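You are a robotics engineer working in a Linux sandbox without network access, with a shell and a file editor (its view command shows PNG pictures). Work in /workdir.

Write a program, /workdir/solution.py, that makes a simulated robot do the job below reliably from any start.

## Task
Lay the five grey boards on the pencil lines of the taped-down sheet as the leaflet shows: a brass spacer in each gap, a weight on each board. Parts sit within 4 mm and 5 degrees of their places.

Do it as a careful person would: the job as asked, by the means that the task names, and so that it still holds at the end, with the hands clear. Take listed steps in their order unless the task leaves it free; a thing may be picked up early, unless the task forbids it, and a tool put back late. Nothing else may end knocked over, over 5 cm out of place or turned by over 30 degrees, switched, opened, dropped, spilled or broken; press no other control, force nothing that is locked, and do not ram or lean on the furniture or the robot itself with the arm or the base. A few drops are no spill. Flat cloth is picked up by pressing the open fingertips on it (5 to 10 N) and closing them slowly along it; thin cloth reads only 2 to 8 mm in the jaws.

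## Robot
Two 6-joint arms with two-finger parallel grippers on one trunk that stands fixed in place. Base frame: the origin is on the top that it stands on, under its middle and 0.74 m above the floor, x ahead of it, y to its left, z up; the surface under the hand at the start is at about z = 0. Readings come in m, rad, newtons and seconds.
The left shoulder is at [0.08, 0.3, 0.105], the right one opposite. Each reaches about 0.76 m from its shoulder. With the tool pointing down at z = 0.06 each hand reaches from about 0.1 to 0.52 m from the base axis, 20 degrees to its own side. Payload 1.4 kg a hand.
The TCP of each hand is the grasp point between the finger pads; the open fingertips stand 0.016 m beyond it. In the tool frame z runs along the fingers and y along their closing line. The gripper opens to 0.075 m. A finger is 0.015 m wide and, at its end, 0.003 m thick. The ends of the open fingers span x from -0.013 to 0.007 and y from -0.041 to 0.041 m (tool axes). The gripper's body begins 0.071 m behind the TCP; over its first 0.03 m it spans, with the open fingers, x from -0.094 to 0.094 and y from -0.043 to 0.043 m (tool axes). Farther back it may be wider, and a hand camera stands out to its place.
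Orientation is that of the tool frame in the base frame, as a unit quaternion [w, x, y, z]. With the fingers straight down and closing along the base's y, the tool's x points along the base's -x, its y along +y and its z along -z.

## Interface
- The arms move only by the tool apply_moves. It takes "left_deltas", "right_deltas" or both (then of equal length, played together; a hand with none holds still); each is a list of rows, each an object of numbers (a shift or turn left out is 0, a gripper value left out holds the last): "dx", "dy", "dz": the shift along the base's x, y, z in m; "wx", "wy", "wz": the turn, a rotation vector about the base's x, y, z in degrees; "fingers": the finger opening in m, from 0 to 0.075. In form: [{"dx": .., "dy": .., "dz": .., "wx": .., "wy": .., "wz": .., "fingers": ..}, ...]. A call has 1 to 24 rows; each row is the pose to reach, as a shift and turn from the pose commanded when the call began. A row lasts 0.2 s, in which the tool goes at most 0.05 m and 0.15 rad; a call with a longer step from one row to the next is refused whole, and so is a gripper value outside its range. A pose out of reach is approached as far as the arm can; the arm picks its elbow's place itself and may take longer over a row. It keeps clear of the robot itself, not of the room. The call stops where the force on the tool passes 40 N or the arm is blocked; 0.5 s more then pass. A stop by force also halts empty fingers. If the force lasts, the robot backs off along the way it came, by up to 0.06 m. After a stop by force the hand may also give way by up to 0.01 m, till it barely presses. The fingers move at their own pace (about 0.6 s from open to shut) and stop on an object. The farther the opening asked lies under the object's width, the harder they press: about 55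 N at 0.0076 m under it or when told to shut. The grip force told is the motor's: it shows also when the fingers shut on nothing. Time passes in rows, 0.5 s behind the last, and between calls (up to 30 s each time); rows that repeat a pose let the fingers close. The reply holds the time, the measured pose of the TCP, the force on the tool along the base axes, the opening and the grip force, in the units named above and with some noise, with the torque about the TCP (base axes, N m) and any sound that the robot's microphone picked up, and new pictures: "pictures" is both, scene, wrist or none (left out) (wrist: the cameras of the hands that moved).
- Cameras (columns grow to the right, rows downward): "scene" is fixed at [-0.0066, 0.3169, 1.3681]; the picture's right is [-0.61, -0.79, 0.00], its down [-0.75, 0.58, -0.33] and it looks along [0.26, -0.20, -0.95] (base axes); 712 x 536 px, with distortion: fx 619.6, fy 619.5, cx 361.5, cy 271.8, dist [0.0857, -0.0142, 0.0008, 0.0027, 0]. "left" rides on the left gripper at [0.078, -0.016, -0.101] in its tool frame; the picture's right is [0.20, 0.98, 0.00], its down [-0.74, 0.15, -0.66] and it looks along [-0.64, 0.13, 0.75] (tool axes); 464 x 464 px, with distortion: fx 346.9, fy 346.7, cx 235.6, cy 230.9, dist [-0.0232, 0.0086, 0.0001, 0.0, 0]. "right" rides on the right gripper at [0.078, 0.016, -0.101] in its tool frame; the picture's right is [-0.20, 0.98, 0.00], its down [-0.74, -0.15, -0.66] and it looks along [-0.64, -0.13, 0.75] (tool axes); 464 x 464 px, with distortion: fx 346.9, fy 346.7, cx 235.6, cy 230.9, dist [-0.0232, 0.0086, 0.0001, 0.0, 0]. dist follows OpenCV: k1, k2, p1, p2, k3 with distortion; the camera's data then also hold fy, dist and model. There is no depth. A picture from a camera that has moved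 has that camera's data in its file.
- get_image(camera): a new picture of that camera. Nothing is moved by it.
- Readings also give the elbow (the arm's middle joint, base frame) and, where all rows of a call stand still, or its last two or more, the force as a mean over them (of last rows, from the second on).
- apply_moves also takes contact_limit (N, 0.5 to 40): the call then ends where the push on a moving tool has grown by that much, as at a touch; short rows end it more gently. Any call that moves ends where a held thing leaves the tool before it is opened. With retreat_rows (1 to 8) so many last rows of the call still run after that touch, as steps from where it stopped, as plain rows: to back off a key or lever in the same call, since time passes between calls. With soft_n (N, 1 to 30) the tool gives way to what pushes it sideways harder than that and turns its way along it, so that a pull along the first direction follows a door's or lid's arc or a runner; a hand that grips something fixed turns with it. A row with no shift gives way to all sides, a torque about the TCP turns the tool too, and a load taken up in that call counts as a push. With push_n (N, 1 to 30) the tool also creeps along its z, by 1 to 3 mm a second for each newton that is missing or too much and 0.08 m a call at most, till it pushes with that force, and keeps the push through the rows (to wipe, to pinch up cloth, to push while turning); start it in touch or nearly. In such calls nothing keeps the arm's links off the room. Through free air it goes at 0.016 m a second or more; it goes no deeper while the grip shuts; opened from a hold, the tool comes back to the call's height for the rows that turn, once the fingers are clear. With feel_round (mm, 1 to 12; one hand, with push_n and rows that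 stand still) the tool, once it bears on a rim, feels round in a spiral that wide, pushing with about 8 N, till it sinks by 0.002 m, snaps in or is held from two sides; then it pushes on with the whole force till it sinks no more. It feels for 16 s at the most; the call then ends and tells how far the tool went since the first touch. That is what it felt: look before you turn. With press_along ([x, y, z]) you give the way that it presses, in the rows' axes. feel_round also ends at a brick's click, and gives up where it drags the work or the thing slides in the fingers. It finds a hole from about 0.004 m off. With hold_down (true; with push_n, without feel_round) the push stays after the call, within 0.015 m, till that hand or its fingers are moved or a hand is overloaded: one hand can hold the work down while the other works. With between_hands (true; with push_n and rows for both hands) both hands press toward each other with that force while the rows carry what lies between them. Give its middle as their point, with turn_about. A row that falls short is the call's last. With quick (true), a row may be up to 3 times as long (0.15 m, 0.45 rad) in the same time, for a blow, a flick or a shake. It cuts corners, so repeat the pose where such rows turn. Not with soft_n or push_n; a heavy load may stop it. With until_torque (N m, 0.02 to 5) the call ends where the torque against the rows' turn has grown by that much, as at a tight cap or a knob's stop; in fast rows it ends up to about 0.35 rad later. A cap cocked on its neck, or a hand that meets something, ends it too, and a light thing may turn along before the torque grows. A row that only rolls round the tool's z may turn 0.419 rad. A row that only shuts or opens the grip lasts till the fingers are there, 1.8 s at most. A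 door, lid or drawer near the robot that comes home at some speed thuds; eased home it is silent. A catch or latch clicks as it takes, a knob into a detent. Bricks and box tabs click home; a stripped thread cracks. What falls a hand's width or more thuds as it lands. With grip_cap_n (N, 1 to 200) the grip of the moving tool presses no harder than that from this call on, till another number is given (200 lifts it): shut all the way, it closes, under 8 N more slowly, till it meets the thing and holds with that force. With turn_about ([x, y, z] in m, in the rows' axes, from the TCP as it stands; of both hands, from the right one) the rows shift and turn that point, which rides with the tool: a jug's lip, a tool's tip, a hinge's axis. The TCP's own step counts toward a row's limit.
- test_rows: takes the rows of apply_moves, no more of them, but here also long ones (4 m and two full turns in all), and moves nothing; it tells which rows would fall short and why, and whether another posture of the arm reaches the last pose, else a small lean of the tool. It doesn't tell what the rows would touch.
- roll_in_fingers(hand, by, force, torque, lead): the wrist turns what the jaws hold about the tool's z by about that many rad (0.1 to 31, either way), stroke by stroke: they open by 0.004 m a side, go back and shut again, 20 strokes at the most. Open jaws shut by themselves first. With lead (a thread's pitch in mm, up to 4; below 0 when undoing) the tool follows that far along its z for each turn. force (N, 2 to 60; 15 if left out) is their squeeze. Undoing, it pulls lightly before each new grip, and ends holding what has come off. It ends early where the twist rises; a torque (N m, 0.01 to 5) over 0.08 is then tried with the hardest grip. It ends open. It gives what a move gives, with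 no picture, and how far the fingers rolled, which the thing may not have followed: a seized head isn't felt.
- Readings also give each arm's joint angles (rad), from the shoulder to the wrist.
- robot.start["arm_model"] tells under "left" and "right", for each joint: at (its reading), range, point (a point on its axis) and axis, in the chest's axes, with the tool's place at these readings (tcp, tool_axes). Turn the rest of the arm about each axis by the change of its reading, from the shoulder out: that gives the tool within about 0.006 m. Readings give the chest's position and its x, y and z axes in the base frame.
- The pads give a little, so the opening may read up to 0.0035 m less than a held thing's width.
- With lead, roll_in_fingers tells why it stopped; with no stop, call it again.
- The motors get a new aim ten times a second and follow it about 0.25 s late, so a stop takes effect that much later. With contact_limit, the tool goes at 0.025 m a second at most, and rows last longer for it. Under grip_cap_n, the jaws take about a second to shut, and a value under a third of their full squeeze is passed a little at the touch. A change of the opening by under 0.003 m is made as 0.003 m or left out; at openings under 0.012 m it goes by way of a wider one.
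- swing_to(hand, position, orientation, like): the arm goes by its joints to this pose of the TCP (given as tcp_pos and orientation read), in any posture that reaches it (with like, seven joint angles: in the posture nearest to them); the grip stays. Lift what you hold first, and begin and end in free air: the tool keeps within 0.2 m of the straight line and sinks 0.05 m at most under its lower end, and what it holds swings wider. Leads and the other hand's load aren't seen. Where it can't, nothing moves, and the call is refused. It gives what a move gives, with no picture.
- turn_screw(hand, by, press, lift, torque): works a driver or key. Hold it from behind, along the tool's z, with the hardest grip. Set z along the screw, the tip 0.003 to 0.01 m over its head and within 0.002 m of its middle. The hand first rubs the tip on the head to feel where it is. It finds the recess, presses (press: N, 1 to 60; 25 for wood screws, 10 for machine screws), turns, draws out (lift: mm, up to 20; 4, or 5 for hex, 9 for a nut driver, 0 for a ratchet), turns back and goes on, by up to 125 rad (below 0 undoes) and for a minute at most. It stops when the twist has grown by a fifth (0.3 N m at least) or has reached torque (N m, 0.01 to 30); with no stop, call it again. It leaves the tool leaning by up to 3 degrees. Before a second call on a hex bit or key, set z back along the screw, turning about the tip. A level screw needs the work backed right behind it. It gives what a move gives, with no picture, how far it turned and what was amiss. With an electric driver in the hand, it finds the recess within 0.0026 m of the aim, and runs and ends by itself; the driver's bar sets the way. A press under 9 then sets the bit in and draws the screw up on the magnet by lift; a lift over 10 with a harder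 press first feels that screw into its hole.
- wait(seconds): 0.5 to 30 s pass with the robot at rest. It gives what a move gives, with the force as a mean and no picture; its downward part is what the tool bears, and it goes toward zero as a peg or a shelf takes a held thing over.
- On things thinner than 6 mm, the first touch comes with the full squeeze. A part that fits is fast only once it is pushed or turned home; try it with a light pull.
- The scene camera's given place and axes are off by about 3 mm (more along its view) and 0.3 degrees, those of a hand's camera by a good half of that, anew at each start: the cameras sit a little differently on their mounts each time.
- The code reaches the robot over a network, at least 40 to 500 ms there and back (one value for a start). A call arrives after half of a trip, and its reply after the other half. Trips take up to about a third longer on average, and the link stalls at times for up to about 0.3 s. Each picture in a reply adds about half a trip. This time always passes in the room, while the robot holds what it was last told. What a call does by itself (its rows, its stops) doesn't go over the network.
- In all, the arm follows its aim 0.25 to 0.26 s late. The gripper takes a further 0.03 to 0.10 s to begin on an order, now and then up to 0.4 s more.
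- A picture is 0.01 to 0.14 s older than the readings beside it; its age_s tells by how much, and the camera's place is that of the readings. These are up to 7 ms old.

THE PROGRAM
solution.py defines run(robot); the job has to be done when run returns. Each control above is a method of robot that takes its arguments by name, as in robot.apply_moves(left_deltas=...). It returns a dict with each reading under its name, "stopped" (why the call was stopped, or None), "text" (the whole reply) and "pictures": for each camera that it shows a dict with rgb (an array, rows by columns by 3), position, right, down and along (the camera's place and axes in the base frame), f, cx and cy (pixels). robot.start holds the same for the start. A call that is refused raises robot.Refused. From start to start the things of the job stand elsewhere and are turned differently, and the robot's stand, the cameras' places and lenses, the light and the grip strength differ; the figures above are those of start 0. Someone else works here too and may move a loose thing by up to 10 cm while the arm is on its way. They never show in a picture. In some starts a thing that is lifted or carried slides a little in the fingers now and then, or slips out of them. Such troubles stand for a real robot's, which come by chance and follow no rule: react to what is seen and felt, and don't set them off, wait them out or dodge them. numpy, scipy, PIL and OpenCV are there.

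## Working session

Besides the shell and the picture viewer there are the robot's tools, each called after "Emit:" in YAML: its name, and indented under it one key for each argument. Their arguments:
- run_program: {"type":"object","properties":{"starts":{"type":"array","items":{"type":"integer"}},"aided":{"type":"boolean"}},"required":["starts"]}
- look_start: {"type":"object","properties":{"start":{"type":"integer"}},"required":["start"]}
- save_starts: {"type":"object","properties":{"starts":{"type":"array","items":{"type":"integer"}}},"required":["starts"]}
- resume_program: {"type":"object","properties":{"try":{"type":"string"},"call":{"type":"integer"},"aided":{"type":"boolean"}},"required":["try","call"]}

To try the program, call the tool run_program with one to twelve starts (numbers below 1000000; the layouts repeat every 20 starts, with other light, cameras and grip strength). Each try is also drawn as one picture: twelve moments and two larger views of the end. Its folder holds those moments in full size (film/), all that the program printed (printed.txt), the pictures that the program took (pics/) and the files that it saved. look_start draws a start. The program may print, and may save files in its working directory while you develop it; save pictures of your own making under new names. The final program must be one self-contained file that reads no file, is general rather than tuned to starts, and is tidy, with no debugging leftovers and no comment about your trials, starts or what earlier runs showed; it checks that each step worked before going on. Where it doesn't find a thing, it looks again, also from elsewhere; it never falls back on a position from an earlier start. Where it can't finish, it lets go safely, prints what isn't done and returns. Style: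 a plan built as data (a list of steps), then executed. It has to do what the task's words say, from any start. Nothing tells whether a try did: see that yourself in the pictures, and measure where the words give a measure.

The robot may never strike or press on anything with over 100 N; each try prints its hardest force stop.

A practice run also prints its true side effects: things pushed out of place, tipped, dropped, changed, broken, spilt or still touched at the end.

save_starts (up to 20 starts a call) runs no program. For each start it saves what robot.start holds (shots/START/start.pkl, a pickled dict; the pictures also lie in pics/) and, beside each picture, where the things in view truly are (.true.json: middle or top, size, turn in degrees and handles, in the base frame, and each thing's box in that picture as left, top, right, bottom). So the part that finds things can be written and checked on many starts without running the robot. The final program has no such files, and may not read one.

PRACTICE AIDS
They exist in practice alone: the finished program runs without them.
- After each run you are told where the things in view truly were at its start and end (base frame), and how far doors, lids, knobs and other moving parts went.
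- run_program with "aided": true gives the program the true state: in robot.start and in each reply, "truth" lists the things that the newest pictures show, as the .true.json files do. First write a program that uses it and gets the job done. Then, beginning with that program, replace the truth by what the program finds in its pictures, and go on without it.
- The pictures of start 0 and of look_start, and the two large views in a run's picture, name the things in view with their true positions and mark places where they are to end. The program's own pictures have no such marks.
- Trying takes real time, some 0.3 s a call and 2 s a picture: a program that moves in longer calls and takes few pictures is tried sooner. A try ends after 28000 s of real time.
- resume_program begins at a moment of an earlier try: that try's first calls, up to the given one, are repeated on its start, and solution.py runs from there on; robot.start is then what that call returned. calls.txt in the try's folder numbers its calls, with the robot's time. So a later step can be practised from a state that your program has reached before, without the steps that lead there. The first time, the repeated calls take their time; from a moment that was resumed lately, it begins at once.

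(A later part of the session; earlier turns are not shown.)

```bash
cd /workdir && cat src/p9_job.py src/p5_things.py; cat t35.py
```

```text
# ---------------------------------------------------------------- the job

@dataclass(frozen=True)
class Step:
    """One part to be laid: in the middle, or on the side of the sheet that `side` points to."""
    kind: Kind
    side: tuple = (0, 0)

    def __str__(self):
        return f"{self.kind.name} ({SIDES[self.side]})"


FAR, NEAR, LEFT, RIGHT = (1, 0), (-1, 0), (0, 1), (0, -1)
SIDES = {(0, 0): "middle", FAR: "far side", NEAR: "near side", LEFT: "left side", RIGHT: "right side"}

PLAN = [
    Step(FLOOR),
    Step(LARGE_WEIGHT),
    Step(LONG_WALL, RIGHT), Step(LONG_WALL, LEFT),
    Step(SHORT_WALL, FAR), Step(SHORT_WALL, NEAR),
    Step(SPACER, FAR), Step(SPACER, LEFT), Step(SPACER, RIGHT), Step(SPACER, NEAR),
    Step(SMALL_WEIGHT, FAR), Step(SMALL_WEIGHT, LEFT), Step(SMALL_WEIGHT, RIGHT), Step(SMALL_WEIGHT, NEAR),
]

TRIES = 10
EASE = 1.6 * MM  # the gaps are left this much wider than drawn, so that the spacers drop in


class Job:
    def __init__(self, robot):
        self.robot, self.chance = robot, np.random.default_rng(0)
        self.arms = [Arm(robot, name) for name in ("left", "right")]
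        self.room, self.arm, self.parts = None, None, {}

    def prepare(self):
        """Find the sheet, calibrate both arms on it and survey the table."""
        for arm in self.arms:
            arm.follow([raised(arm, arm.joints, 0.03), raised(arm, arm.joints, 0.11), rest_posture(arm)])
        sheet = find_sheet(scene_view(self.robot))
        if sheet is None:
            raise Trouble("the sheet was not found")
        self.room = Room(sheet, self.arms)
        for arm in self.arms:
            calibrate(self.room, self.take(arm))
        search(self.room, self.arms, GRIPS, True, self.chance)

    def take(self, arm):
        """Make this the working arm; the other one gets out of its way."""
        for other in self.arms:
            if other is not arm:
                park(self.room, other)
        self.arm = arm
        return arm

    # Where the parts belong.

    def place(self, step):
        """A step's place on the sheet; its y axis points away from the middle."""
        half = np.abs(step.side) @ FLOOR_SIZE / 2
        out, height = {FLOOR: (0, BOARD / 2), LARGE_WEIGHT: (0, BOARD), SPACER: (half + GAP / 2, BOARD - 0.002),
                       SMALL_WEIGHT: (half + GAP + 0.028, BOARD)}.get(step.kind, (half + GAP + WALL_HEIGHT / 2, BOARD / 2))
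        return self.room.sheet @ pose(about(Z, np.arctan2(-step.side[0], step.side[1]))) @ shift(0, out, height)

    def gap(self, side):
        """Where the floor's edge and the wall's edge pass the two ends of a spacer's place."""
        place, edges = self.place(Step(SPACER, side)), []
        for step in (PLAN[0], Step(LONG_WALL if side[1] else SHORT_WALL, side)):
            drawn = self.place(step)
            moved = nearest_like(self.parts[step], drawn) @ inverse(drawn) if step in self.parts else np.eye(4)
            ends = grid([-0.035, 0.035], [GAP / 2 * (1 if edges else -1)], [0])
            edges.append(carried(inverse(place) @ moved @ place, ends)[:, 1])
        return np.array(edges)

    def goal(self, step):
        """A step's place, suited to where the boards before it have come to lie."""
        place = self.place(step)
        if step.kind in (LONG_WALL, SHORT_WALL):
            return place @ shift(0, np.clip(self.gap(step.side)[0].mean() + GAP / 2 + EASE, 0, 2.2 * MM), 0)
        if step.kind is SPACER:
            left, right = self.gap(step.side).mean(0)
            return place @ pose(about(Z, (right - left) / 0.07), [0, (left + right) / 2, 0])
        return place

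    def fault(self, step):
        """How far a part is from lying well; under 1 it is good, and over 2 it will not do."""
        thing, goal = self.parts[step], self.goal(step)
        off = difference(inverse(goal) @ nearest_like(thing, goal), np.eye(4))
        tilt, yaw, (along, out, up) = length(off[:2]) / DEG, abs(off[2]) / DEG, np.abs(off[3:]) / MM
        if step.kind is FLOOR:
            return max(np.hypot(along, out) / 1.3, yaw / 0.9)
        if step.kind is SPACER:
            return max(along / 2.2, out / 1.8, yaw / 3, tilt / 4, up / 1.2)
        if step.kind.stuff == "card":
            return max(along / 2, (out + 0.6 * yaw) / 1.4, tilt / 2)
        return max(np.hypot(along, out) / 2.2, tilt / 5)

    # Doing a step.

    def lay(self, step):
        """Work at a step until its part lies well; tells whether it does."""
        for attempt in range(TRIES):
            if step in self.parts and self.fault(step) < 1 + 0.12 * attempt:
                self.parts[step].laid = True
                return True
            try:
                self.advance(step, lambda count: self.chance.uniform(0, 3 * attempt, count))
            except Trouble as trouble:
                print(f"{step}: {trouble}")
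                self.recover(step)
        return False

    def advance(self, step, whim):
        """Bring a part to its place or nearer to it, and measure where it then lies."""
        room, goal, thing = self.room, self.goal(step), self.parts.get(step)
        if thing and thing.flat and room.ground(thing.middle):
            thing.pose = nearest_like(thing, goal)
            cost, arm, *how = best_push(room, self.arms, thing, goal, whim)
            self.focus = thing
            tool = push(room, self.take(arm), thing, *how)
        else:
            move = best_move(room, self.arms, [thing] if thing else self.loose(step.kind), goal, whim)
            thing, arm = move.thing, self.take(move.arm)
            self.focus = thing
            self.parts.pop(step, None)
            pick(room, move)
            tool = put(room, arm, move.goal, move.final, self.chance)
            if not move.final:
                return
        self.parts[step] = thing
        locate(room, arm, thing, tool, 0.03 if thing.kind is FLOOR else 0.008)

    def loose(self, kind):
        """The things of a kind that are not yet used; they are sought if none is known."""
        for thorough in (False, True, None):
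            things = [thing for thing in self.room.things
                      if thing.kind is kind and thing not in self.parts.values()]
            if things:
                return things
            if thorough is not None:
                search(self.room, self.arms, [kind], thorough, self.chance)
        raise Trouble(f"no {kind.name} was found")

    def recover(self, step):
        """After trouble: get the hand free, and look what has become of the thing in hand."""
        room, arm, thing = self.room, self.arm, self.focus
        if arm.holding:
            arm.grip(0)
            if arm.width > 0.006:
                put(room, arm, relay_spots(room, thing, 0)[0] if thing.kind.stuff != "card" else self.goal(step), False, self.chance)
            arm.holding = None
        arm.grip(min(arm.width + 0.01, WIDEST))
        arm.follow([raised(arm, arm.joints, 0.04)])
        spots = thing.middle * [1, 1, 0] + grid(*[np.linspace(-0.12, 0.12, 9)] * 2, [0])
        needs = 1.8 * (length(spots - thing.middle * [1, 1, 0]) < 0.125)
        look_round(room, self.arms, spots, needs, (0.22, 0.28), self.chance)
        self.parts = {step: thing for step, thing in self.parts.items() if thing in room.things}


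def run(robot):
    job = Job(robot)
    job.prepare()
    for step in PLAN:
        if not job.lay(step):
            print(f"Not done: {step} and all after it.")
            break
    for arm in job.arms:
        park(job.room, arm)
# ---------------------------------------------------------------- the things

@dataclass(eq=False)
class Kind:
    """A sort of thing: its shape, and the poses in which it may rest over a spot of the table."""
    name: str
    solids: list
    mass: float
    rests: list
    symmetries: np.ndarray

    @property
    def stuff(self):
        return self.solids[0].stuff

    @cached_property
    def core(self):
        """Points well inside the parts that are made of the thing's main stuff."""
        shares = grid(*[np.linspace(-0.4, 0.4, n) for n in (4, 3, 2)])
        return np.vstack([
            shares * solid.size * ([0.75, 0.75, 1] if solid.round else 1) + solid.corners.mean(0)
            for solid in self.solids if solid.stuff == self.stuff])


@dataclass(eq=False)
class Thing:
    kind: Kind
    pose: np.ndarray
    laid: bool = False

    @property
    def middle(self):
        return carried(self.pose, self.kind.core.mean(0))

    @property
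    def flat(self):
        return self.kind.stuff == "card" and abs(self.pose[2, 2]) > 0.95

    def hulls(self, frame=np.eye(4)):
        return [carried(frame @ self.pose, solid.corners) for solid in self.kind.solids]


def resting(solids, rotation, height=0.0):
    """The pose in which a turned shape stands over the origin."""
    corners = np.vstack([solid.corners for solid in solids]) @ rotation.T
    middle = solids[0].corners.mean(0) @ rotation.T
    return pose(rotation, [-middle[0], -middle[1], height - corners[:, 2].min()])


def board_kind(name, x, y, rests):
    solids = [Solid((x, y, BOARD), -BOARD / 2, stuff="card")]
    return Kind(name, solids, 0.02, [resting(solids, *rest) for rest in rests],
                pose(turn(np.pi * np.array([0 * X, X, Y, Z]))))


def weight_kind(name, diameter, mass):
    solids = [Solid((diameter, diameter, 0.0256), 0, True, "iron", 0.7 * MM),
              Solid((0.0177, 0.0177, 0.0089), 0.0346, True, "brass", 0.5 * MM),
              Solid((0.01, 0.01, 0.009), 0.0256, True)]
    return Kind(name, solids, mass, [resting(solids, about(X, tilt * DEG)) for tilt in (0, 90)],
                pose(about(Z, np.arange(0, 360, 10) * DEG)))


def spacer_kind():
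    solids = [Solid((0.0257, 0.0113, 0.0187), 0.004, stuff="brass", bevel=1.2 * MM),
              Solid((0.07, 0.0218, 0.0023), 0.002, stuff="brass", bevel=0.8 * MM),
              Solid((0.07, 0.0054, 0.002), 0, stuff="brass")]
    leans = [0 * X, 0.5 * X, 0.3 * Y, 105 * DEG * X]
    return Kind("spacer", solids, 0.08, [resting(solids, turn(lean)) for lean in leans],
                pose(about(Z, np.array([0, np.pi]))))


FLAT, HOLDER_HEIGHT = np.eye(3), 0.025
FLOOR = board_kind("floor board", *FLOOR_SIZE, [(about(X, 90 * DEG), 0.006), (FLAT, 0)])
LONG_WALL = board_kind("long wall", FLOOR_SIZE[0], WALL_HEIGHT, [(FLAT, 0.02), (FLAT, 0)])
SHORT_WALL = board_kind("short wall", FLOOR_SIZE[1], WALL_HEIGHT, [(FLAT, 0.02), (FLAT, 0)])
LARGE_WEIGHT = weight_kind("large weight", 0.0515, 0.43)
SMALL_WEIGHT = weight_kind("small weight", 0.0294, 0.16)
SPACER = spacer_kind()
FAMILIES = [[LARGE_WEIGHT, SMALL_WEIGHT], [SPACER], [LONG_WALL, SHORT_WALL], [FLOOR]]


def by_face(kind, frame):
    """Whether a thing is known by the face that it shows: lying boards are, as their rims are dim."""
    return kind.stuff == "card" and abs(frame[2, 2]) > 0.3


def outline(view, kind, frame, spacing=5.0):
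    """Points on a thing's outline in a view: for each stuff the points and outward normals."""
    rims, found = [], {}
    for solid in kind.solids:
        corners = solid.kernel
        if by_face(kind, frame):
            corners = corners[4:] if (view.place - frame[:3, 3]) @ frame[:3, 2] > 0 else corners[:4]
        corners = carried(frame, corners)
        pixels = view.project(corners)
        order = cv2.convexHull(pixels.astype(np.float32), returnPoints=False).ravel()
        order = np.r_[order, order[0]]
        sides = np.diff(pixels[order], axis=0)
        rims.append((solid, corners[order], pixels[order], unit(sides)[:, ::-1] * [1, -1],
                     np.r_[0, np.cumsum(length(sides))]))
    lowest = HOLDER_HEIGHT if kind is FLOOR and not by_face(kind, frame) else -np.inf
    for solid, corners, pixels, normals, run in (rim for rim in rims if rim[0].stuff):
        stations = np.linspace(0, run[-1], int(np.clip(run[-1] / spacing, 16, 90)), endpoint=False)
        stations += stations[1] / 2
        normals = normals[np.clip(np.searchsorted(run, stations) - 1, 0, len(normals) - 1)]
        points = np.stack([np.interp(stations, run, column) for column in corners.T], -1)
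        points += solid.bevel * normals @ view.camera[:3, :2].T
        spots, shown = view.project(points), points[:, 2] > lowest
        for other, _, rim, outward, _ in rims:
            if other is not solid and other.stuff != "iron":
                beyond = ((spots[:, None] - rim[:-1]) * outward).sum(-1).max(1)
                shown &= beyond > view.pixels_for(other.bevel, frame[:3, 3]) - 0.1
        found.setdefault(solid.stuff, []).append(np.c_[points, normals][shown])
    return {stuff: np.vstack(rows) for stuff, rows in found.items()}


def seek_edges(view, stuff, pixels, normals, reach, innermost):
    """How far out along the normals a stuff ends, whether it does so, and where that can be seen."""
    offsets = np.arange(-reach - 4, reach + 4.1, 0.5 if reach < 5 else 1.0)
    scan = pixels[:, None] + offsets[:, None] * normals[:, None]
    span, rows = round(3 / (offsets[1] - offsets[0])), np.arange(len(pixels))
    free = ndimage.minimum_filter1d(view.on(view.free, scan), span + 1, axis=1)
    inside = np.cumsum(view.on(view.stuff[stuff], scan), axis=1) / span
    fall = np.zeros(inside.shape)
    fall[:, span:-span] = 2 * inside[:, span:-span] - inside[:, :-2 * span] - inside[:, 2 * span:]
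    best = (fall * free - 0.4 * np.abs(offsets) / (reach + 4)).argmax(1)
    found, seen = (fall * free)[rows, best] > 0.45, free[:, len(offsets) // 2]
    if reach >= 5:
        return offsets[best] + 0.5, found, seen
    along = normals[:, None, ::-1] * [1, -1]
    colours = np.mean([sample(view.smooth, scan + k * along) for k in (-1.2, 0, 1.2)], axis=0)
    change = length(ndimage.gaussian_filter1d(colours, 1.2, axis=1, order=1, mode="nearest"))
    change *= np.abs(offsets - offsets[best, None]) < (5 if innermost else 3)
    if innermost:
        crest = (change >= ndimage.maximum_filter1d(change, 3, axis=1)) & (change > 0.013)
        best, found = crest.argmax(1), found & crest.any(1)
    else:
        best = change.argmax(1)
    best = np.clip(best, 1, len(offsets) - 2)
    before, top, after = (change[rows, best + k] for k in (-1, 0, 1))
    fine = np.clip(0.5 * (after - before) / (2 * top - before - after + 1e-9), -1, 1)
    return offsets[best] + 0.5 * fine, found, seen


def outline_misses(view, kind, frame, reach, pivot):
    """For a thing's outline in a view: slopes, misses in pixels, found and seen."""
    parts = []
    for stuff, rows in outline(view, kind, frame).items():
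        points, normals = rows[:, :3], rows[:, 3:]
        edges = seek_edges(view, stuff, view.project(points), normals, reach, by_face(kind, frame))
        parts.append((view.slopes(points, normals, pivot), *edges))
    return [np.concatenate(column) for column in zip(*parts)]


def trusted(misses, found, reach):
    """Weights for misses that were sought so many pixels far; large ones count little."""
    scale = max(0.4 * reach, 0.8)
    return found / (1 + (misses / scale) ** 2) ** 2 / scale ** 2 / 2


def fit(thing, views, spread, reach=0.012, pivot=None):
    """Where a thing's outline fits views best, and the share of it that they bear out.

    It is sought up to `reach` away, and each view may be shifted by about its doubt.
    """
    start = shift(thing.pose[:3, 3] if pivot is None else pivot)
    body = inverse(start) @ thing.pose

    def misses_in(frame, radius, offsets):
        for view, offset in zip(views, np.reshape(offsets, (-1, 3))):
            pixels, moved = max(view.pixels_for(radius, frame[:3, 3]), 2.0), shift(offset) @ frame
            yield pixels, *outline_misses(view, thing.kind, moved @ body, round(pixels), moved[:3, 3])

    def measure(frame, radius, *offsets):
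        parts = []
        for own, result in zip(np.eye(len(views)), misses_in(frame, radius, offsets)):
            pixels, slopes, misses, found, _ = result
            parts.append((np.hstack([slopes, np.kron(own, slopes[:, 3:])]), misses,
                          trusted(misses, found, pixels)))
        return [np.concatenate(column) for column in zip(*parts)]

    radii = [reach * share for share in (1, 1, 0.7, 0.5, 0.3, 0.2, 0.1)] + [0, 0]
    doubts = np.repeat([view.doubt for view in views], 3)
    frame, offsets = refine(start, measure, np.r_[spread, doubts], radii)
    borne, in_sight = 0, 0.1
    for view, (_, _, misses, found, seen) in zip(views, misses_in(frame, 0, offsets)):
        scale = 0.9 + view.pixels_for(0.5 * MM, frame[:3, 3])
        borne += (found * seen * np.exp(-(misses / scale) ** 2 / 2)).mean()
        in_sight += seen.mean()
    return frame @ body, borne / in_sight


def rest_spread(kind):
    """How far a thing that was roughly found may be turned and shifted."""
    tilt = 0.3 if kind is SPACER else 0.03
    return np.array([tilt, tilt, 0.3, 0.02, 0.02, 0.004])


def unblocked(room, views, thing):
    """The views without what other things cover of this one."""
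    def nearer(view, other):
        if other.flat or thing.flat:
            return not other.flat
        return length(other.middle - view.place) < length(thing.middle - view.place)

    return [view.past([other for other in room.things if other is not thing and nearer(view, other)])
            for view in views]


def best_views(room, views, thing, count=3):
    """The nearest views that show most of a thing."""
    core = carried(thing.pose, thing.kind.core)
    views = unblocked(room, [view for view in views if view.shows(core).mean() > 0.4], thing)
    worth = np.array([view.shows(core).mean() / length(view.place - thing.middle) for view in views])
    return [views[i] for i in np.argsort(-worth)[:count] if views[i].shows(core).mean() > 0.4]


def identify(room, family, spot, views):
    """The thing of a family that best explains the views near a spot, and how well it does."""
    span = 0.012 if family[0].stuff != "card" else 0.036
    base = spot * [1, 1, 0] + room.ground(spot) * Z
    shifts = pose(place=base + grid(*[np.linspace(-span, span, 7)] * 2, [0]))
    yaws = pose(about(Z, np.arange(0, 360, 15) * DEG))
    tries = []
    for kind in family:
        for rank, rest in enumerate(kind.rests):
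            turns = yaws[:1 if kind.solids[0].round else 12] if rest[2, 2] > 0.999 else yaws
            frames = shifts[:, None] @ turns @ rest
            cores = carried(frames, kind.core)
            shares = sum(view.shows(cores, view.stuff[kind.stuff]).mean(-1) for view in views)
            shares -= length(frames[..., :2, 3] - spot[:2])
            for column in np.argsort(-shares.max(0))[:2]:
                guess = Thing(kind, frames[shares[:, column].argmax(), column])
                frame, borne = fit(guess, views, rest_spread(kind))
                tries.append((borne - 0.03 * (rank > 0), Thing(kind, frame)))
    best = max(tries, key=lambda entry: entry[0])[1]
    for kind in family:
        frame, borne = fit(Thing(kind, best.pose), views, rest_spread(kind))
        tries.append((borne - 0.03, Thing(kind, frame)))
    return max(tries, key=lambda entry: entry[0])


def detect(room, family, views, spots):
    """Add to the room the things of a family that views show near some spots."""
    kind = family[0]
    xs, ys = (np.arange(column.min() - 0.04, column.max() + 0.04, 0.004) for column in spots.T[:2])
    points = grid(xs, ys, [0]).reshape(len(xs), len(ys), 3)
    wanted = KDTree(spots).query(points)[0] < 0.045
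    points[..., 2] = room.ground(points) + carried(kind.rests[0], kind.core.mean(0))[2]
    votes, voters = np.zeros(points.shape[:2]), np.full(points.shape[:2], 3.0)
    for view in views:
        view = view.past([thing for thing in room.things
                          if thing.kind.stuff == kind.stuff or not thing.flat])
        pixels = view.project(points)
        say = view.on(view.free, pixels) / length(points - view.place) ** 2
        votes += say * view.on(view.stuff[kind.stuff], pixels)
        voters += say
    votes = wanted * ndimage.gaussian_filter(votes / voters, 3 if kind.stuff == "card" else 1.2)
    for _ in range(16):
        peak = np.unravel_index(votes.argmax(), votes.shape)
        if votes[peak] < 0.3:
            break
        spot = points[peak]
        votes[length(points - spot) < (0.045 if kind.stuff == "card" else 0.022)] = 0
        near = [view for view in views if view.shows(spot, view.stuff[kind.stuff])]
        near = best_views(room, near, Thing(kind, shift(spot * [1, 1, 0]) @ kind.rests[0]))
        if not near:
            continue
        borne, thing = identify(room, family, spot, near)
        if borne > 0.5 and not any(overlap(thing, other) for other in room.things):
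            room.things.append(thing)
            for solid in thing.kind.solids:
                votes[solid.distance(carried(inverse(thing.pose), points)) < 0.012] = 0


def overlap(thing, other):
    """Whether two things are too much in one place to be both there."""
    core = carried(inverse(other.pose) @ thing.pose, thing.kind.core)
    away = np.min([solid.distance(core) for solid in other.kind.solids], axis=0)
    return (away < (0.008 if thing.kind.stuff == other.kind.stuff else 0)).mean() > 0.3


def take_stock(room, views, spots):
    """Bring the room's loose things up to date with views of the region round some spots."""
    for thing in [thing for thing in room.things if not thing.laid]:
        near = best_views(room, views, thing)
        if near and length(spots - thing.middle * [1, 1, 0]).min() < 0.04:
            thing.pose, borne = fit(thing, near, rest_spread(thing.kind) / 2, 0.008)
            if borne < 0.45:
                room.things.remove(thing)
    for family in FAMILIES:
        detect(room, family, views, spots)
    for thing in room.things:
        local = carried(inverse(thing.pose), room.unseen)
        room.clear_away(thing.kind.solids[0].distance(local) < 0.035)
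    for view in views:
        carve(room, view)


def carve(room, view):
    """Mark as free the space through which a view shows the table or something low on it."""
    parts = ndimage.binary_dilation(view.stuff["wood"] | view.stuff["brass"] | view.stuff["iron"], iterations=3)
    hulls = [carried(room.sheet, rectangle(MAT, MAT))]
    hulls += [hull for thing in room.things for hull in thing.hulls() if hull[:, 2].max() < 0.06]
    low = view.stuff["table"] | parts | view.shadow(hulls, 4)
    low = (cv2.medianBlur(low.astype(np.uint8), 3) > 0) & view.free
    cells = room.unseen
    inside = view.on(ndimage.distance_transform_edt(low), view.project(cells))
    room.clear_away(inside > view.pixels_for(0.005 + view.doubt, cells))


from dl import *
from multiprocessing import Pool
R=pickle.load(open('sweep.pkl','rb')); np.set_printoptions(precision=2)
def model(a,J,push,err,var,L):
    foot=a.foot; tilt=nudged(foot,err[4]*[1,1,1,0,0,0]); side=a.side
    raw=lambda q,p:forward(side,q+a.slack(q,p,err))[0]
    inner=inverse(foot)@tilt if 'i' in var else np.eye(4); outer=foot if 'i' in var else tilt
    home=outer@inner@raw(a.home,0.0); c=outer[:3,:3].T@((foot@forward(side,a.home)[0])[:3,3]-home[:3,3])
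    q1=J+a.slack(J,push,err); q2=backward(side,shift(c)@inner@forward(side,q1)[0])[0]
    base=J if 'r' in var else q1; dq=q2-base
    if 'c' in var: dq=np.clip(dq,-L,L)
    else:
        size=length(dq) if 'n' in var else np.abs(dq).max(-1); dq=dq*np.minimum(1,L/(size+1e-9))[...,None]
    return shift(err[4,3:])@outer@forward(side,base+dq)[0]
def fitarm(k,name,var,L,verbose=False):
    n,out,d=R[k]; a=mkarms(n,d)[name=='right']; a.home=np.array([0,25,75,80,90,0])*DEG; S=d[name]['sightings']; O=[o for o in out if o['name']==name and o['w']>25 and o['joints'][2]>20*DEG]
    J=np.array([s[0] for s in S]+[o['joints'] for o in O]); P=np.array([s[1] for s in S]+[o['push'] for o in O]); C=np.array([s[2] for s in S]+[o['cam'] for o in O])
    ah=shift(0,0,.15); noise=np.tile(SIGHTING_NOISE,(len(J),1)); noise[len(S):]*=[3,3,3,1.5,1.5,1.5]
    def mis(x):
        e=USUAL_ERRORS+x.reshape(-1,6)*ERROR_SPREAD
        return (difference(model(a,J,P,e,var,L)@a.mount(e)@ah,C@ah)/noise).ravel()
    x=((a.errors-USUAL_ERRORS)/ERROR_SPREAD).ravel(); x[27:30]=0; I=np.eye(36)
    for it in range(6):
        r=mis(x); A=np.array([mis(x+1e-3*o)-r for o in I]).T/1e-3; w=1/(1+(r/3)**2) if it>1 else np.ones(len(r))
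        x=x-np.linalg.solve(A.T*w@A+I,A.T*w@r+x)
    r=mis(x); e=USUAL_ERRORS+x.reshape(-1,6)*ERROR_SPREAD
    if verbose:
        Wi=inverse(toworld(d['sheet'],n)); rr=r.reshape(-1,6)*noise*1e3
        print(n,name[0],e[0]/DEG,e[4,:2]/DEG,carried(Wi,e[4,3:]+[.3,.1,0])*1e3-[300,100,0],'cal %.2f'%np.sqrt((rr[:len(S),3:]**2).mean()),' '.join('%d:%.0f'%(j[2]/DEG,length(q[3:])) for j,q in zip(J[len(S):],rr[len(S):]) if length(q[3:])>2.5))
    return (9*np.log1p((r/3)**2)).sum()+x@x
def total(a): return a,sum(fitarm(k,nm,*a) for k in range(len(R)) for nm in('left','right'))
if __name__=='__main__':
    if len(sys.argv)>1:
        for k in range(len(R)):
            for nm in('left','right'): fitarm(k,nm,sys.argv[1],float(sys.argv[2]),True)
    else:
        for a,t in Pool(2).map(total,[('',9)]+[(v,L) for v in('','i','ic','ir') for L in(.12,.15,.18)]+[(v,L) for v in('n','in') for L in(.16,.2,.24)]): print(a,round(t))
```

```bash
cd /workdir && cat src/p4_view.py; cat dl.py; cat ev.py
```

```text
# ---------------------------------------------------------------- pictures

def sample(image, pixels):
    """Values of an image at fractional pixel positions (column, row)."""
    where = [pixels[..., 1], pixels[..., 0]]
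    if image.ndim == 3:
        return np.stack([sample(image[..., i], pixels) for i in range(image.shape[2])], -1)
    return ndimage.map_coordinates(image, where, order=1, mode="nearest", output=np.float32)


def materials(rgb):
    """Which pixels show which material, judged by their colour against the paper's."""
    red, green, blue = np.moveaxis(np.log(cv2.GaussianBlur(rgb, (0, 0), 1.1) + 0.02), 2, 0)
    warm, tint = red - blue, green - (red + blue) / 2
    brass = tint > np.maximum(0.125, 0.035 + 0.15 * warm)
    iron = (tint > 0.06) & (warm < 0.15) & (green < -0.8)
    return {"brass": brass & ~iron, "iron": iron,
            "card": (warm > 0.095) & (warm < 0.27) & (np.abs(tint - 0.015) < 0.03),
            "wood": (warm > 0.35) & ~brass,
            "table": (warm < -0.025) & (tint < 0.035) & (green > -1.15)}


class View:
    """A picture with the true pose of its camera, which may be off by about `doubt`.

    `free` marks the pixels that are not blocked, at first by the hulls of the hand.
    """

    def __init__(self, picture, camera, white=None, hand=(), doubt=2 * MM):
        self.picture, self.camera, self.doubt = picture, camera, doubt
        rgb = picture["rgb"].astype(np.float32) / np.float32(255 if white is None else white)
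        self.smooth, self.stuff = cv2.GaussianBlur(rgb, (0, 0), 0.6), materials(rgb)
        self.shade = np.log(cv2.GaussianBlur(rgb.mean(2), (0, 0), 0.7) + 0.02)
        self.free = np.pad(~self.shadow(hand, 4)[2:-2, 2:-2], 2)

    def but(self, **changes):
        view = copy.copy(self)
        view.__dict__.update(changes)
        return view

    def past(self, things):
        """The view without what these things cover."""
        hulls = [hull for thing in things for hull in thing.hulls()]
        return self.but(free=self.free & ~self.shadow(hulls, 3))

    @property
    def place(self):
        return self.camera[:3, 3]

    def pixels_for(self, size, point):
        return size * self.picture["f"] / length(point - self.place)

    def local(self, points):
        return (points - self.place) @ self.camera[:3, :3]

    def project(self, points):
        local, lens = self.local(points), self.picture
        x, y = np.moveaxis(np.clip(local[..., :2] / np.maximum(local[..., 2:], 1e-4), -2, 2), -1, 0)
        k1, k2, p1, p2, k3 = lens["dist"]
        r2 = np.minimum(x * x + y * y, 1.5)
        scale = 1 + r2 * (k1 + r2 * (k2 + r2 * k3))
        return np.stack([
            (x * scale + 2 * p1 * x * y + p2 * (r2 + 2 * x * x)) * lens["f"] + lens["cx"],
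            (y * scale + 2 * p2 * x * y + p1 * (r2 + 2 * y * y)) * lens["fy"] + lens["cy"]], -1)

    def slopes(self, points, normals, pivot):
        """How far points move along picture directions as their thing turns and shifts."""
        local = self.local(points)
        inward = -(normals * local[:, :2]).sum(1) / local[:, 2]
        pull = np.c_[normals, inward] * self.picture["f"] / local[:, 2:] @ self.camera[:3, :3].T
        return np.hstack([np.cross(points - pivot, pull), pull])

    def shadow(self, hulls, grow=0):
        """The pixels that convex hulls cover."""
        mask = np.zeros(self.shade.shape, np.uint8)
        for hull in hulls:
            if self.local(hull)[:, 2].max() > 0:
                outline = cv2.convexHull(self.project(hull).astype(np.float32))
                cv2.fillConvexPoly(mask, np.rint(outline * 16).astype(np.int32), 1, shift=4)
        kernel = cv2.getStructuringElement(cv2.MORPH_ELLIPSE, (2 * abs(grow) + 1,) * 2)
        return (cv2.dilate if grow > 0 else cv2.erode)(mask, kernel) > 0

    def on(self, mask, pixels):
        """A mask's values at pixel positions; outside the picture, those of its rim."""
        column, row = np.moveaxis(np.rint(pixels).astype(int), -1, 0)
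        return mask[np.clip(row, 0, mask.shape[0] - 1), np.clip(column, 0, mask.shape[1] - 1)]

    def shows(self, points, mask=True):
        """Whether points lie on free pixels, or on those free pixels that a mask marks."""
        return self.on(self.free & mask, self.project(points))


def hand_view(arm):
    picture = arm.robot.get_image(camera=arm.name)["pictures"][arm.name]
    tool, reach = arm.tool, arm.side * (arm.width / 2 + np.array([-0.034, 0.03]))
    hulls = [*finger_hulls(arm.width), grid([-0.02, 0.008], reach, [-0.074, -0.063]),
             grid([-0.094, 0.004], [-0.048, 0.048], [-0.1, -0.071])]
    return View(picture, tool @ arm.mount(), arm.white, [carried(tool, hull) for hull in hulls])


def scene_view(robot, sheet=None):
    picture = robot.get_image(camera="scene")["pictures"]["scene"]
    view = View(picture, camera_pose(picture))
    return view if sheet is None else View(picture, view.camera, paper_white(view, sheet), doubt=5 * MM)


def paper_white(view, sheet):
    points = carried(sheet, grid(*[np.linspace(-0.12, 0.12, 25)] * 2, [0]))
    colours = sample(view.picture["rgb"], view.project(points[view.shows(points)]))
    return np.median(colours[colours.sum(1) >= np.percentile(colours.sum(1), 60)], axis=0)


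def refine(start, measure, spread, reaches):
    """Fit a pose to picture measurements, which are sought less and less far from it.

    `spread` tells how far the pose may well be turned and shifted, and goes on for any further
    unknowns. `measure(pose, reach, *further)` gives slopes, misses and weights.
    """
    change, hold = np.zeros(len(spread)), 1 / np.asarray(spread) ** 2
    for reach in reaches:
        slopes, misses, weights = measure(nudged(start, change[:6]), reach, *change[6:])
        change += np.linalg.solve(slopes.T * weights @ slopes + np.diag(hold),
                                  slopes.T * weights @ misses - hold * change)
    return nudged(start, change[:6]), change[6:]


def edge_points(corners, spacing):
    """Points along the sides of a polygon, and the direction of their side."""
    points, ways = [], []
    for a, b in zip(corners, np.roll(corners, -1, axis=0)):
        count = max(int(length(b - a) / spacing), 2)
        points.append(a + np.linspace(0.05, 0.95, count)[:, None] * (b - a))
        ways.append(np.tile(unit(b - a), (count, 1)))
    return np.vstack(points), np.vstack(ways)


def rectangle(x, y, z=0.0):
    return np.array([[-x, -y, 2 * z], [x, -y, 2 * z], [x, y, 2 * z], [-x, y, 2 * z]]) / 2


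def across(view, points, ways):
    """Pixels of edge points, with unit vectors along and across the edge in the picture."""
    pixels = view.project(points)
    along = unit(view.project(points + MM * ways) - pixels)
    return pixels, along, along[:, ::-1] * [1, -1]


# ---------------------------------------------------------------- the sheet

FLOOR_SIZE, WALL_HEIGHT, GAP, BOARD = (0.13, 0.11), 0.05, 0.006, 0.0023
PENCIL = 0.5 * MM


def pencil_lines():
    x, y = FLOOR_SIZE
    out = GAP + WALL_HEIGHT / 2
    outlines = [(0, 0, x, y)]
    outlines += [(0, sign * (y / 2 + out), x, WALL_HEIGHT) for sign in (-1, 1)]
    outlines += [(sign * (x / 2 + out), 0, WALL_HEIGHT, y) for sign in (-1, 1)]
    lines = [edge_points(rectangle(a + PENCIL, b + PENCIL) + [u, v, 0], 0.003)
             for u, v, a, b in outlines]
    return [np.vstack(column) for column in zip(*lines)]


LINE_POINTS, LINE_WAYS = pencil_lines()


def find_sheet(view):
    """The rough pose of the white sheet on its dark mat, or None."""
    step = 0.003
    xs, ys = np.arange(-0.1, 0.8, step), np.arange(-0.65, 0.65, step)
    pixels = view.project(grid(xs, ys, [SHEET_HEIGHT])).reshape(len(xs), len(ys), 2)
    shade, seen = sample(view.shade, pixels), view.on(view.free, pixels)
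    shade = np.where(seen, shade - np.median(shade[seen]), 0).astype(np.float32)
    offsets = grid(*[np.arange(-76, 77) * step] * 2, [0])
    best = (0.7, None)
    for yaw in np.arange(-45, 45) * DEG:
        ring = np.abs(offsets @ about(Z, yaw)).max(1).reshape(153, 153)
        paper = np.abs(ring - PAPER / 2 + 0.006) < 0.006
        mat = (ring > PAPER / 2) & (ring < MAT / 2 - 0.003)
        kernel = (paper / paper.sum() - mat / mat.sum()).astype(np.float32)
        contrast = cv2.filter2D(shade, -1, kernel, borderType=cv2.BORDER_CONSTANT)
        i, j = np.unravel_index(contrast.argmax(), contrast.shape)
        if contrast[i, j] > best[0]:
            best = contrast[i, j], pose(about(Z, yaw), [xs[i], ys[j], SHEET_HEIGHT])
    return best[1]


def line_misses(view, sheet, reach):
    """For the pencil lines in a view: slopes, misses in pixels, and where a line was found."""
    points, offsets = carried(sheet, LINE_POINTS), np.arange(-reach - 3, reach + 3.1, 0.5)
    pixels, along, normals = across(view, points, LINE_WAYS @ sheet[:3, :3].T)
    scan = pixels[:, None] + offsets[:, None] * normals[:, None]
    profile = np.mean([sample(view.shade, scan + k * along[:, None]) for k in range(-2, 3)], 0)
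    free = ndimage.minimum_filter1d(view.on(view.free, scan), 13, axis=1)[:, 6:-6]
    sides = np.minimum(profile[:, :-12], profile[:, 12:])
    bare = np.abs(profile[:, :-12] - profile[:, 12:]) < 0.1
    dark = (sides - profile[:, 6:-6]) * (free & bare)
    best, rows = dark.argmax(1), np.arange(len(points))
    window = best[:, None] + np.arange(13)
    core = sides[rows, best, None] - 0.3 * dark[rows, best, None] - profile[rows[:, None], window]
    core = np.maximum(core, 0)
    misses = (core * offsets[window]).sum(1) / (core.sum(1) + 1e-9)
    return view.slopes(points, normals, sheet[:3, 3]), misses, dark[rows, best] > 0.03


def fit_lines(view, guesses):
    """The pose at which the bare sheet's pencil lines appear in a view, or None."""
    ground = cv2.morphologyEx(view.shade, cv2.MORPH_CLOSE, np.ones((7, 7)))
    paper = (ground > np.percentile(ground, 90) - 0.7) & view.free
    paper = ndimage.binary_erosion(paper, np.ones((7, 7)))
    away = ndimage.distance_transform_edt((ground - view.shade) * paper < 0.06)
    downhill = -np.dstack(np.gradient(cv2.GaussianBlur(away, (0, 0), 1))[::-1])

    def roughly(sheet, reach):
        points = carried(sheet, LINE_POINTS[::3])
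        pixels = view.project(points)
        misses = sample(away, pixels)
        weights = view.on(paper, pixels) / (1 + (misses / reach) ** 2) ** 2 / reach ** 2
        return view.slopes(points, sample(downhill, pixels), sheet[:3, 3]), misses, weights

    def agreement(sheet):
        pixels = view.project(carried(sheet, LINE_POINTS))
        return (view.on(paper, pixels) * (np.exp(-sample(away, pixels) ** 2 / 2) - 0.4)).sum()

    def finely(sheet, reach):
        slopes, misses, found = line_misses(view, sheet, 1)
        return slopes, misses, 10 * found / (1 + (misses / reach) ** 2)

    spread = [0.06] * 3 + [0.03] * 3
    tries = [refine(guess, roughly, spread, (20, 12, 8, 5, 4, 3, 2, 2, 1.5))[0] for guess in guesses]
    sheet = refine(max(tries, key=agreement), finely, spread, (1, 1, 0.5, 0.5, 0.5))[0]
    _, misses, found = line_misses(view, sheet, 1)
    matched, in_sight = (found & (np.abs(misses) < 0.5)).sum(), view.shows(carried(sheet, LINE_POINTS)).sum()
    return sheet if matched > max(0.65 * in_sight, 0.45 * len(LINE_POINTS)) else None


import pickle,glob,json,time,sys
for _f in sorted(glob.glob('/workdir/src/p*.py')): exec(compile(open(_f).read(),_f,'exec'))
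import lib0
from lib0 import sheetof
from plot import scatter
np.set_printoptions(precision=2,suppress=True,linewidth=170)
def alltruth(n):
    out=[]
    for f in glob.glob(f'/workdir/shots/{n%20}/pics/*.true.json'):
        for t in json.load(open(f))['things']:
            if not any(o['name']==t['name'] and length(np.array(o['centre'])-t['centre'])<0.004 for o in out): out.append(t)
    return out
SHEETS=[(.375,.06),(.375,.16),(.375,.16),(.375,.16),(.325,.01),(.375,.26),(.225,.16),(.325,.21),(.375,.06),(.375,.06),(.375,.01),(.375,.26),(.375,.06),(.375,.26),(.375,.16),(.375,.06),(.275,.11),(.275,.21),(.325,.06),(.375,.26)]
def toworld(sheet,n): return sheet@inverse(shift(*SHEETS[n%20],SHEET_HEIGHT))
def mkview(e,white=None):
    p=dict(e['picture'],rgb=cv2.imdecode(e['picture']['rgb'],1)); v=View(p,e['camera'],e['white'] if white is None else white,e['hand']); v.tag=e['tag']; v.name=e['name']; v.e=e; return v
class FakeRobot:
    def __init__(s,n): s.start=pickle.load(open(f'/workdir/shots/{n%20}/start.pkl','rb'))
def mkarms(n,d=None):
    arms=[Arm(FakeRobot(n),k) for k in('left','right')]
    for a in arms:
        if d and a.name in d: a.errors=d[a.name]['errors']; a.nominal_mount=d[a.name]['mount']; a.white=d[a.name]['white']
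    return arms
def loadrun(run):
    d=pickle.load(open(f'/workdir/runs/{run}/data.pkl','rb')); n=int(run.split('start')[1]); V=[]
    for e in d['views']:
        if e['tag']=='cal': continue
        v=mkview(e)
        if e['name']=='scene': v=mkview(e,paper_white(v,d['sheet'])); v.doubt=0.005
        V.append(v)
    W=toworld(d['sheet'],n); T=alltruth(n)
    for t in T: t['at']=carried(W,t['centre'])
    return d,V,T
def show(v,gamma=0.75): return (255*np.clip(v.smooth*0.9,0,1)**gamma).astype(np.uint8)
RUNS=[f'007_start{n}' for n in (0,1,3,5,10,11,12,13,16,18)]
KN={'grey floor board':FLOOR,'long wall board':LONG_WALL,'short wall board':SHORT_WALL,'brass spacer':SPACER,'large iron weight':LARGE_WEIGHT,'small iron weight':SMALL_WEIGHT}
KK={k.name:k for k in KN.values()}
def bbmid(th):
    c=np.vstack([s.corners for s in th.kind.solids]); return carried(th.pose,(c.min(0)+c.max(0))/2)
def overlay(v,things,ctr=None,half=60,z=3,col=(255,0,0)):
    c=np.array([232,232.]) if ctr is None else v.project(ctr); x0,y0=(c-half).round()
    A=np.array([[z,0,(-x0+.5)*z-.5],[0,z,(-y0+.5)*z-.5]]); im=cv2.warpAffine(show(v),A,(int(2*half*z),)*2,flags=cv2.INTER_CUBIC)
    for th in things:
        for st,rows in outline(v,th.kind,th.pose,2).items():
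            for u in v.project(rows[:,:3])@A[:,:2].T+A[:,2]: cv2.circle(im,tuple(np.rint(u*16).astype(int)),14,col,-1,cv2.LINE_AA,4)
    return im
def compare(things,T):
    used=set(); out=[]
    for t in T:
        if t['name'] not in KN: continue
        c=[th for th in things if th.kind is KN[t['name']] and length(bbmid(th)-t['at'])<0.03]
        if not c: out.append(f"MISS {t['name']} {t['centre']}"); continue
        th=c[0]; used.add(th); e=(bbmid(th)-t['at'])*1e3; tilt=np.degrees(np.arccos(min(1,abs(th.pose[2,2]) if th.kind.stuff=='card' else th.pose[2,2])))
        if length(e)>4 or abs(tilt-t['tilt'])>8: out.append(f"{th.kind.name} {e.round(1)} {round(tilt)} {t['tilt']}")
    for th in things:
        if th not in used: out.append(f"EXTRA {th.kind.name} {(th.middle*1e3).round()}")
    return '; '.join(out)
def heightmap(room,things=()):
    h=np.zeros(ROOM_CELLS[:2]); ij=np.rint((room.unseen-ROOM_CORNER)/CELL).astype(int); np.maximum.at(h,(ij[:,0],ij[:,1]),room.unseen[:,2])
    im=cv2.applyColorMap(np.clip(h/0.3*255,0,255).astype(np.uint8),cv2.COLORMAP_TURBO)[::-1,::-1,::-1]; im=cv2.resize(im,None,fx=3,fy=3,interpolation=cv2.INTER_NEAREST).copy()
    px=lambda P:np.rint(np.c_[(ROOM_CELLS[1]-.5-(P[:,1]-ROOM_CORNER[1])/CELL)*3,(ROOM_CELLS[0]-.5-(P[:,0]-ROOM_CORNER[0])/CELL)*3]).astype(np.int32)
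    cv2.polylines(im,[px(carried(room.sheet,rectangle(MAT,MAT)))],True,(255,255,255))
    for th in room.things: cv2.polylines(im,[cv2.convexHull(px(np.vstack(th.hulls())))],True,(255,255,0))
    return im
def runtruth(d,upto=10**9):
    out=[]
    for e in d['views'][:upto]:
        for t in e['truth'] or []:
            if not any(o['name']==t['name'] and length(np.array(o['centre'])-t['centre'])<0.004 for o in out): out.append(dict(t))
    return out
def firstsurvey(run):
    d=pickle.load(open(f'/workdir/runs/{run}/data.pkl','rb')); n=int(run.split('start')[1]); E=d['views']
    i0=max(i for i,e in enumerate(E) if e['tag']=='calibrate')+1; i1=i0+1
    while i1<len(E) and E[i1]['tag']=='look_round': i1+=1
    sc=mkview(E[i0]); sc=mkview(E[i0],paper_white(sc,d['sheet'])); sc.doubt=0.005
    T=runtruth(d,i1); W=toworld(d['sheet'],n)
    for t in T: t['at']=carried(W,t['centre'])
    V=[mkview(e) for e in E[i0+1:i1]]
    for i,v in enumerate(V): v.index=i0+1+i
    return d,sc,V,T
_D={}
def data(run):
    if run not in _D: _D[run]=pickle.load(open(f'/workdir/runs/{run}/data.pkl','rb'))
    return _D[run]
def rview(run,i):
    d=data(run); e=d['views'][i]; v=mkview(e); v.index=i; v.run=run
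    if 'drift' in e: v.camera=inverse(e['drift'])@v.camera
    v.W=toworld(d['sheet'],int(run.split('start')[1])); return v
def truething(v,kind,near):
    c=[t for t in v.e['truth'] if KN.get(t['name']) is kind]
    if not c: return None
    t=min(c,key=lambda t:length(carried(v.W,t['centre'])-near)); at=carried(v.W,t['centre'])
    if length(at-near)>0.03: return None
    R=v.W[:3,:3]@about(Z,(t['yaw']+90)*DEG)
    if kind is FLOOR and t['tilt']>60: R=R@about(X,90*DEG)
    th=Thing(kind,pose(R)); th.pose[:3,3]+=at-bbmid(th); th.t=t; return th
# compact events: ev.py run [from] [to]
import sys,re
run=sys.argv[1]; a=int(sys.argv[2]) if len(sys.argv)>2 else 0; b=int(sys.argv[3]) if len(sys.argv)>3 else 10**9
out=''
for l in open(f'runs/{run}/events.txt'):
    m=re.match(r'\s*(\d+)\s+(\d+) (.*)',l)
    if not m:
        if 'Error' in l or 'Trouble' in l: out+=' !!'+l.strip()[:150]
        continue
    n,t,x=int(m[1]),m[2],m[3].strip()
    if not a<=n<=b or x.startswith('calibrated'): continue
    if x.startswith('ADVANCE'): w=x.split(); out+=f'\n{n} {w[1][:2]}{w[2][:2] if w[2][0]!="(" else ""}{x.split("(")[1][:1].upper()}:'
    elif x.startswith('MOVE'): m=re.match(r'.*\[(.*)\] (\w)\w+ cost (\d+) tilt (\d+) w (\S+) (\w)',x); out+=f' {m[2].upper()}c{m[3]}t{m[4]}w{float(m[5])*1e3:.0f}{"" if m[6]=="f" else ">"}'
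    elif x.startswith('fit'):
        m=re.match(r'fit (\w)\w+ .*? \[(\d+).*?\] (\S+) \[(.*)\] \[(.*)\]',x); d=[float(v) for v in m[4].split()]; r=[float(v) for v in m[5].split()]
        out+=f' {m[1]}{m[2]}({m[3][1:]},{sum(v*v for v in d)**.5:.0f}mm,{sum(v*v for v in r)**.5:.0f}°)'
    elif x.startswith('picked'): out+=f' w{float(x.split()[-1])*1e3:.1f}'
    elif x.startswith('pushed'): out+=' push'+x.split()[1][0].upper()+re.sub(r'[ .]','',x[x.index('['):x.index(']')+1]).replace('-0','0')+'t'+x.split('tilt ')[1].split()[0]
    elif x=='put': out+=' put'
    elif x.startswith('=>'): out+=' =>'+x[8:]
    elif x.startswith('PRINT'): out+=' !'+x.split(': ',1)[-1][:70]
    elif x.startswith('stock'): out+=' stock%d'%(len(x.split())-2)
    elif x.startswith('STOP'): out+=' STOP'
    else: out+=' '+x[:100]
print(out)
```

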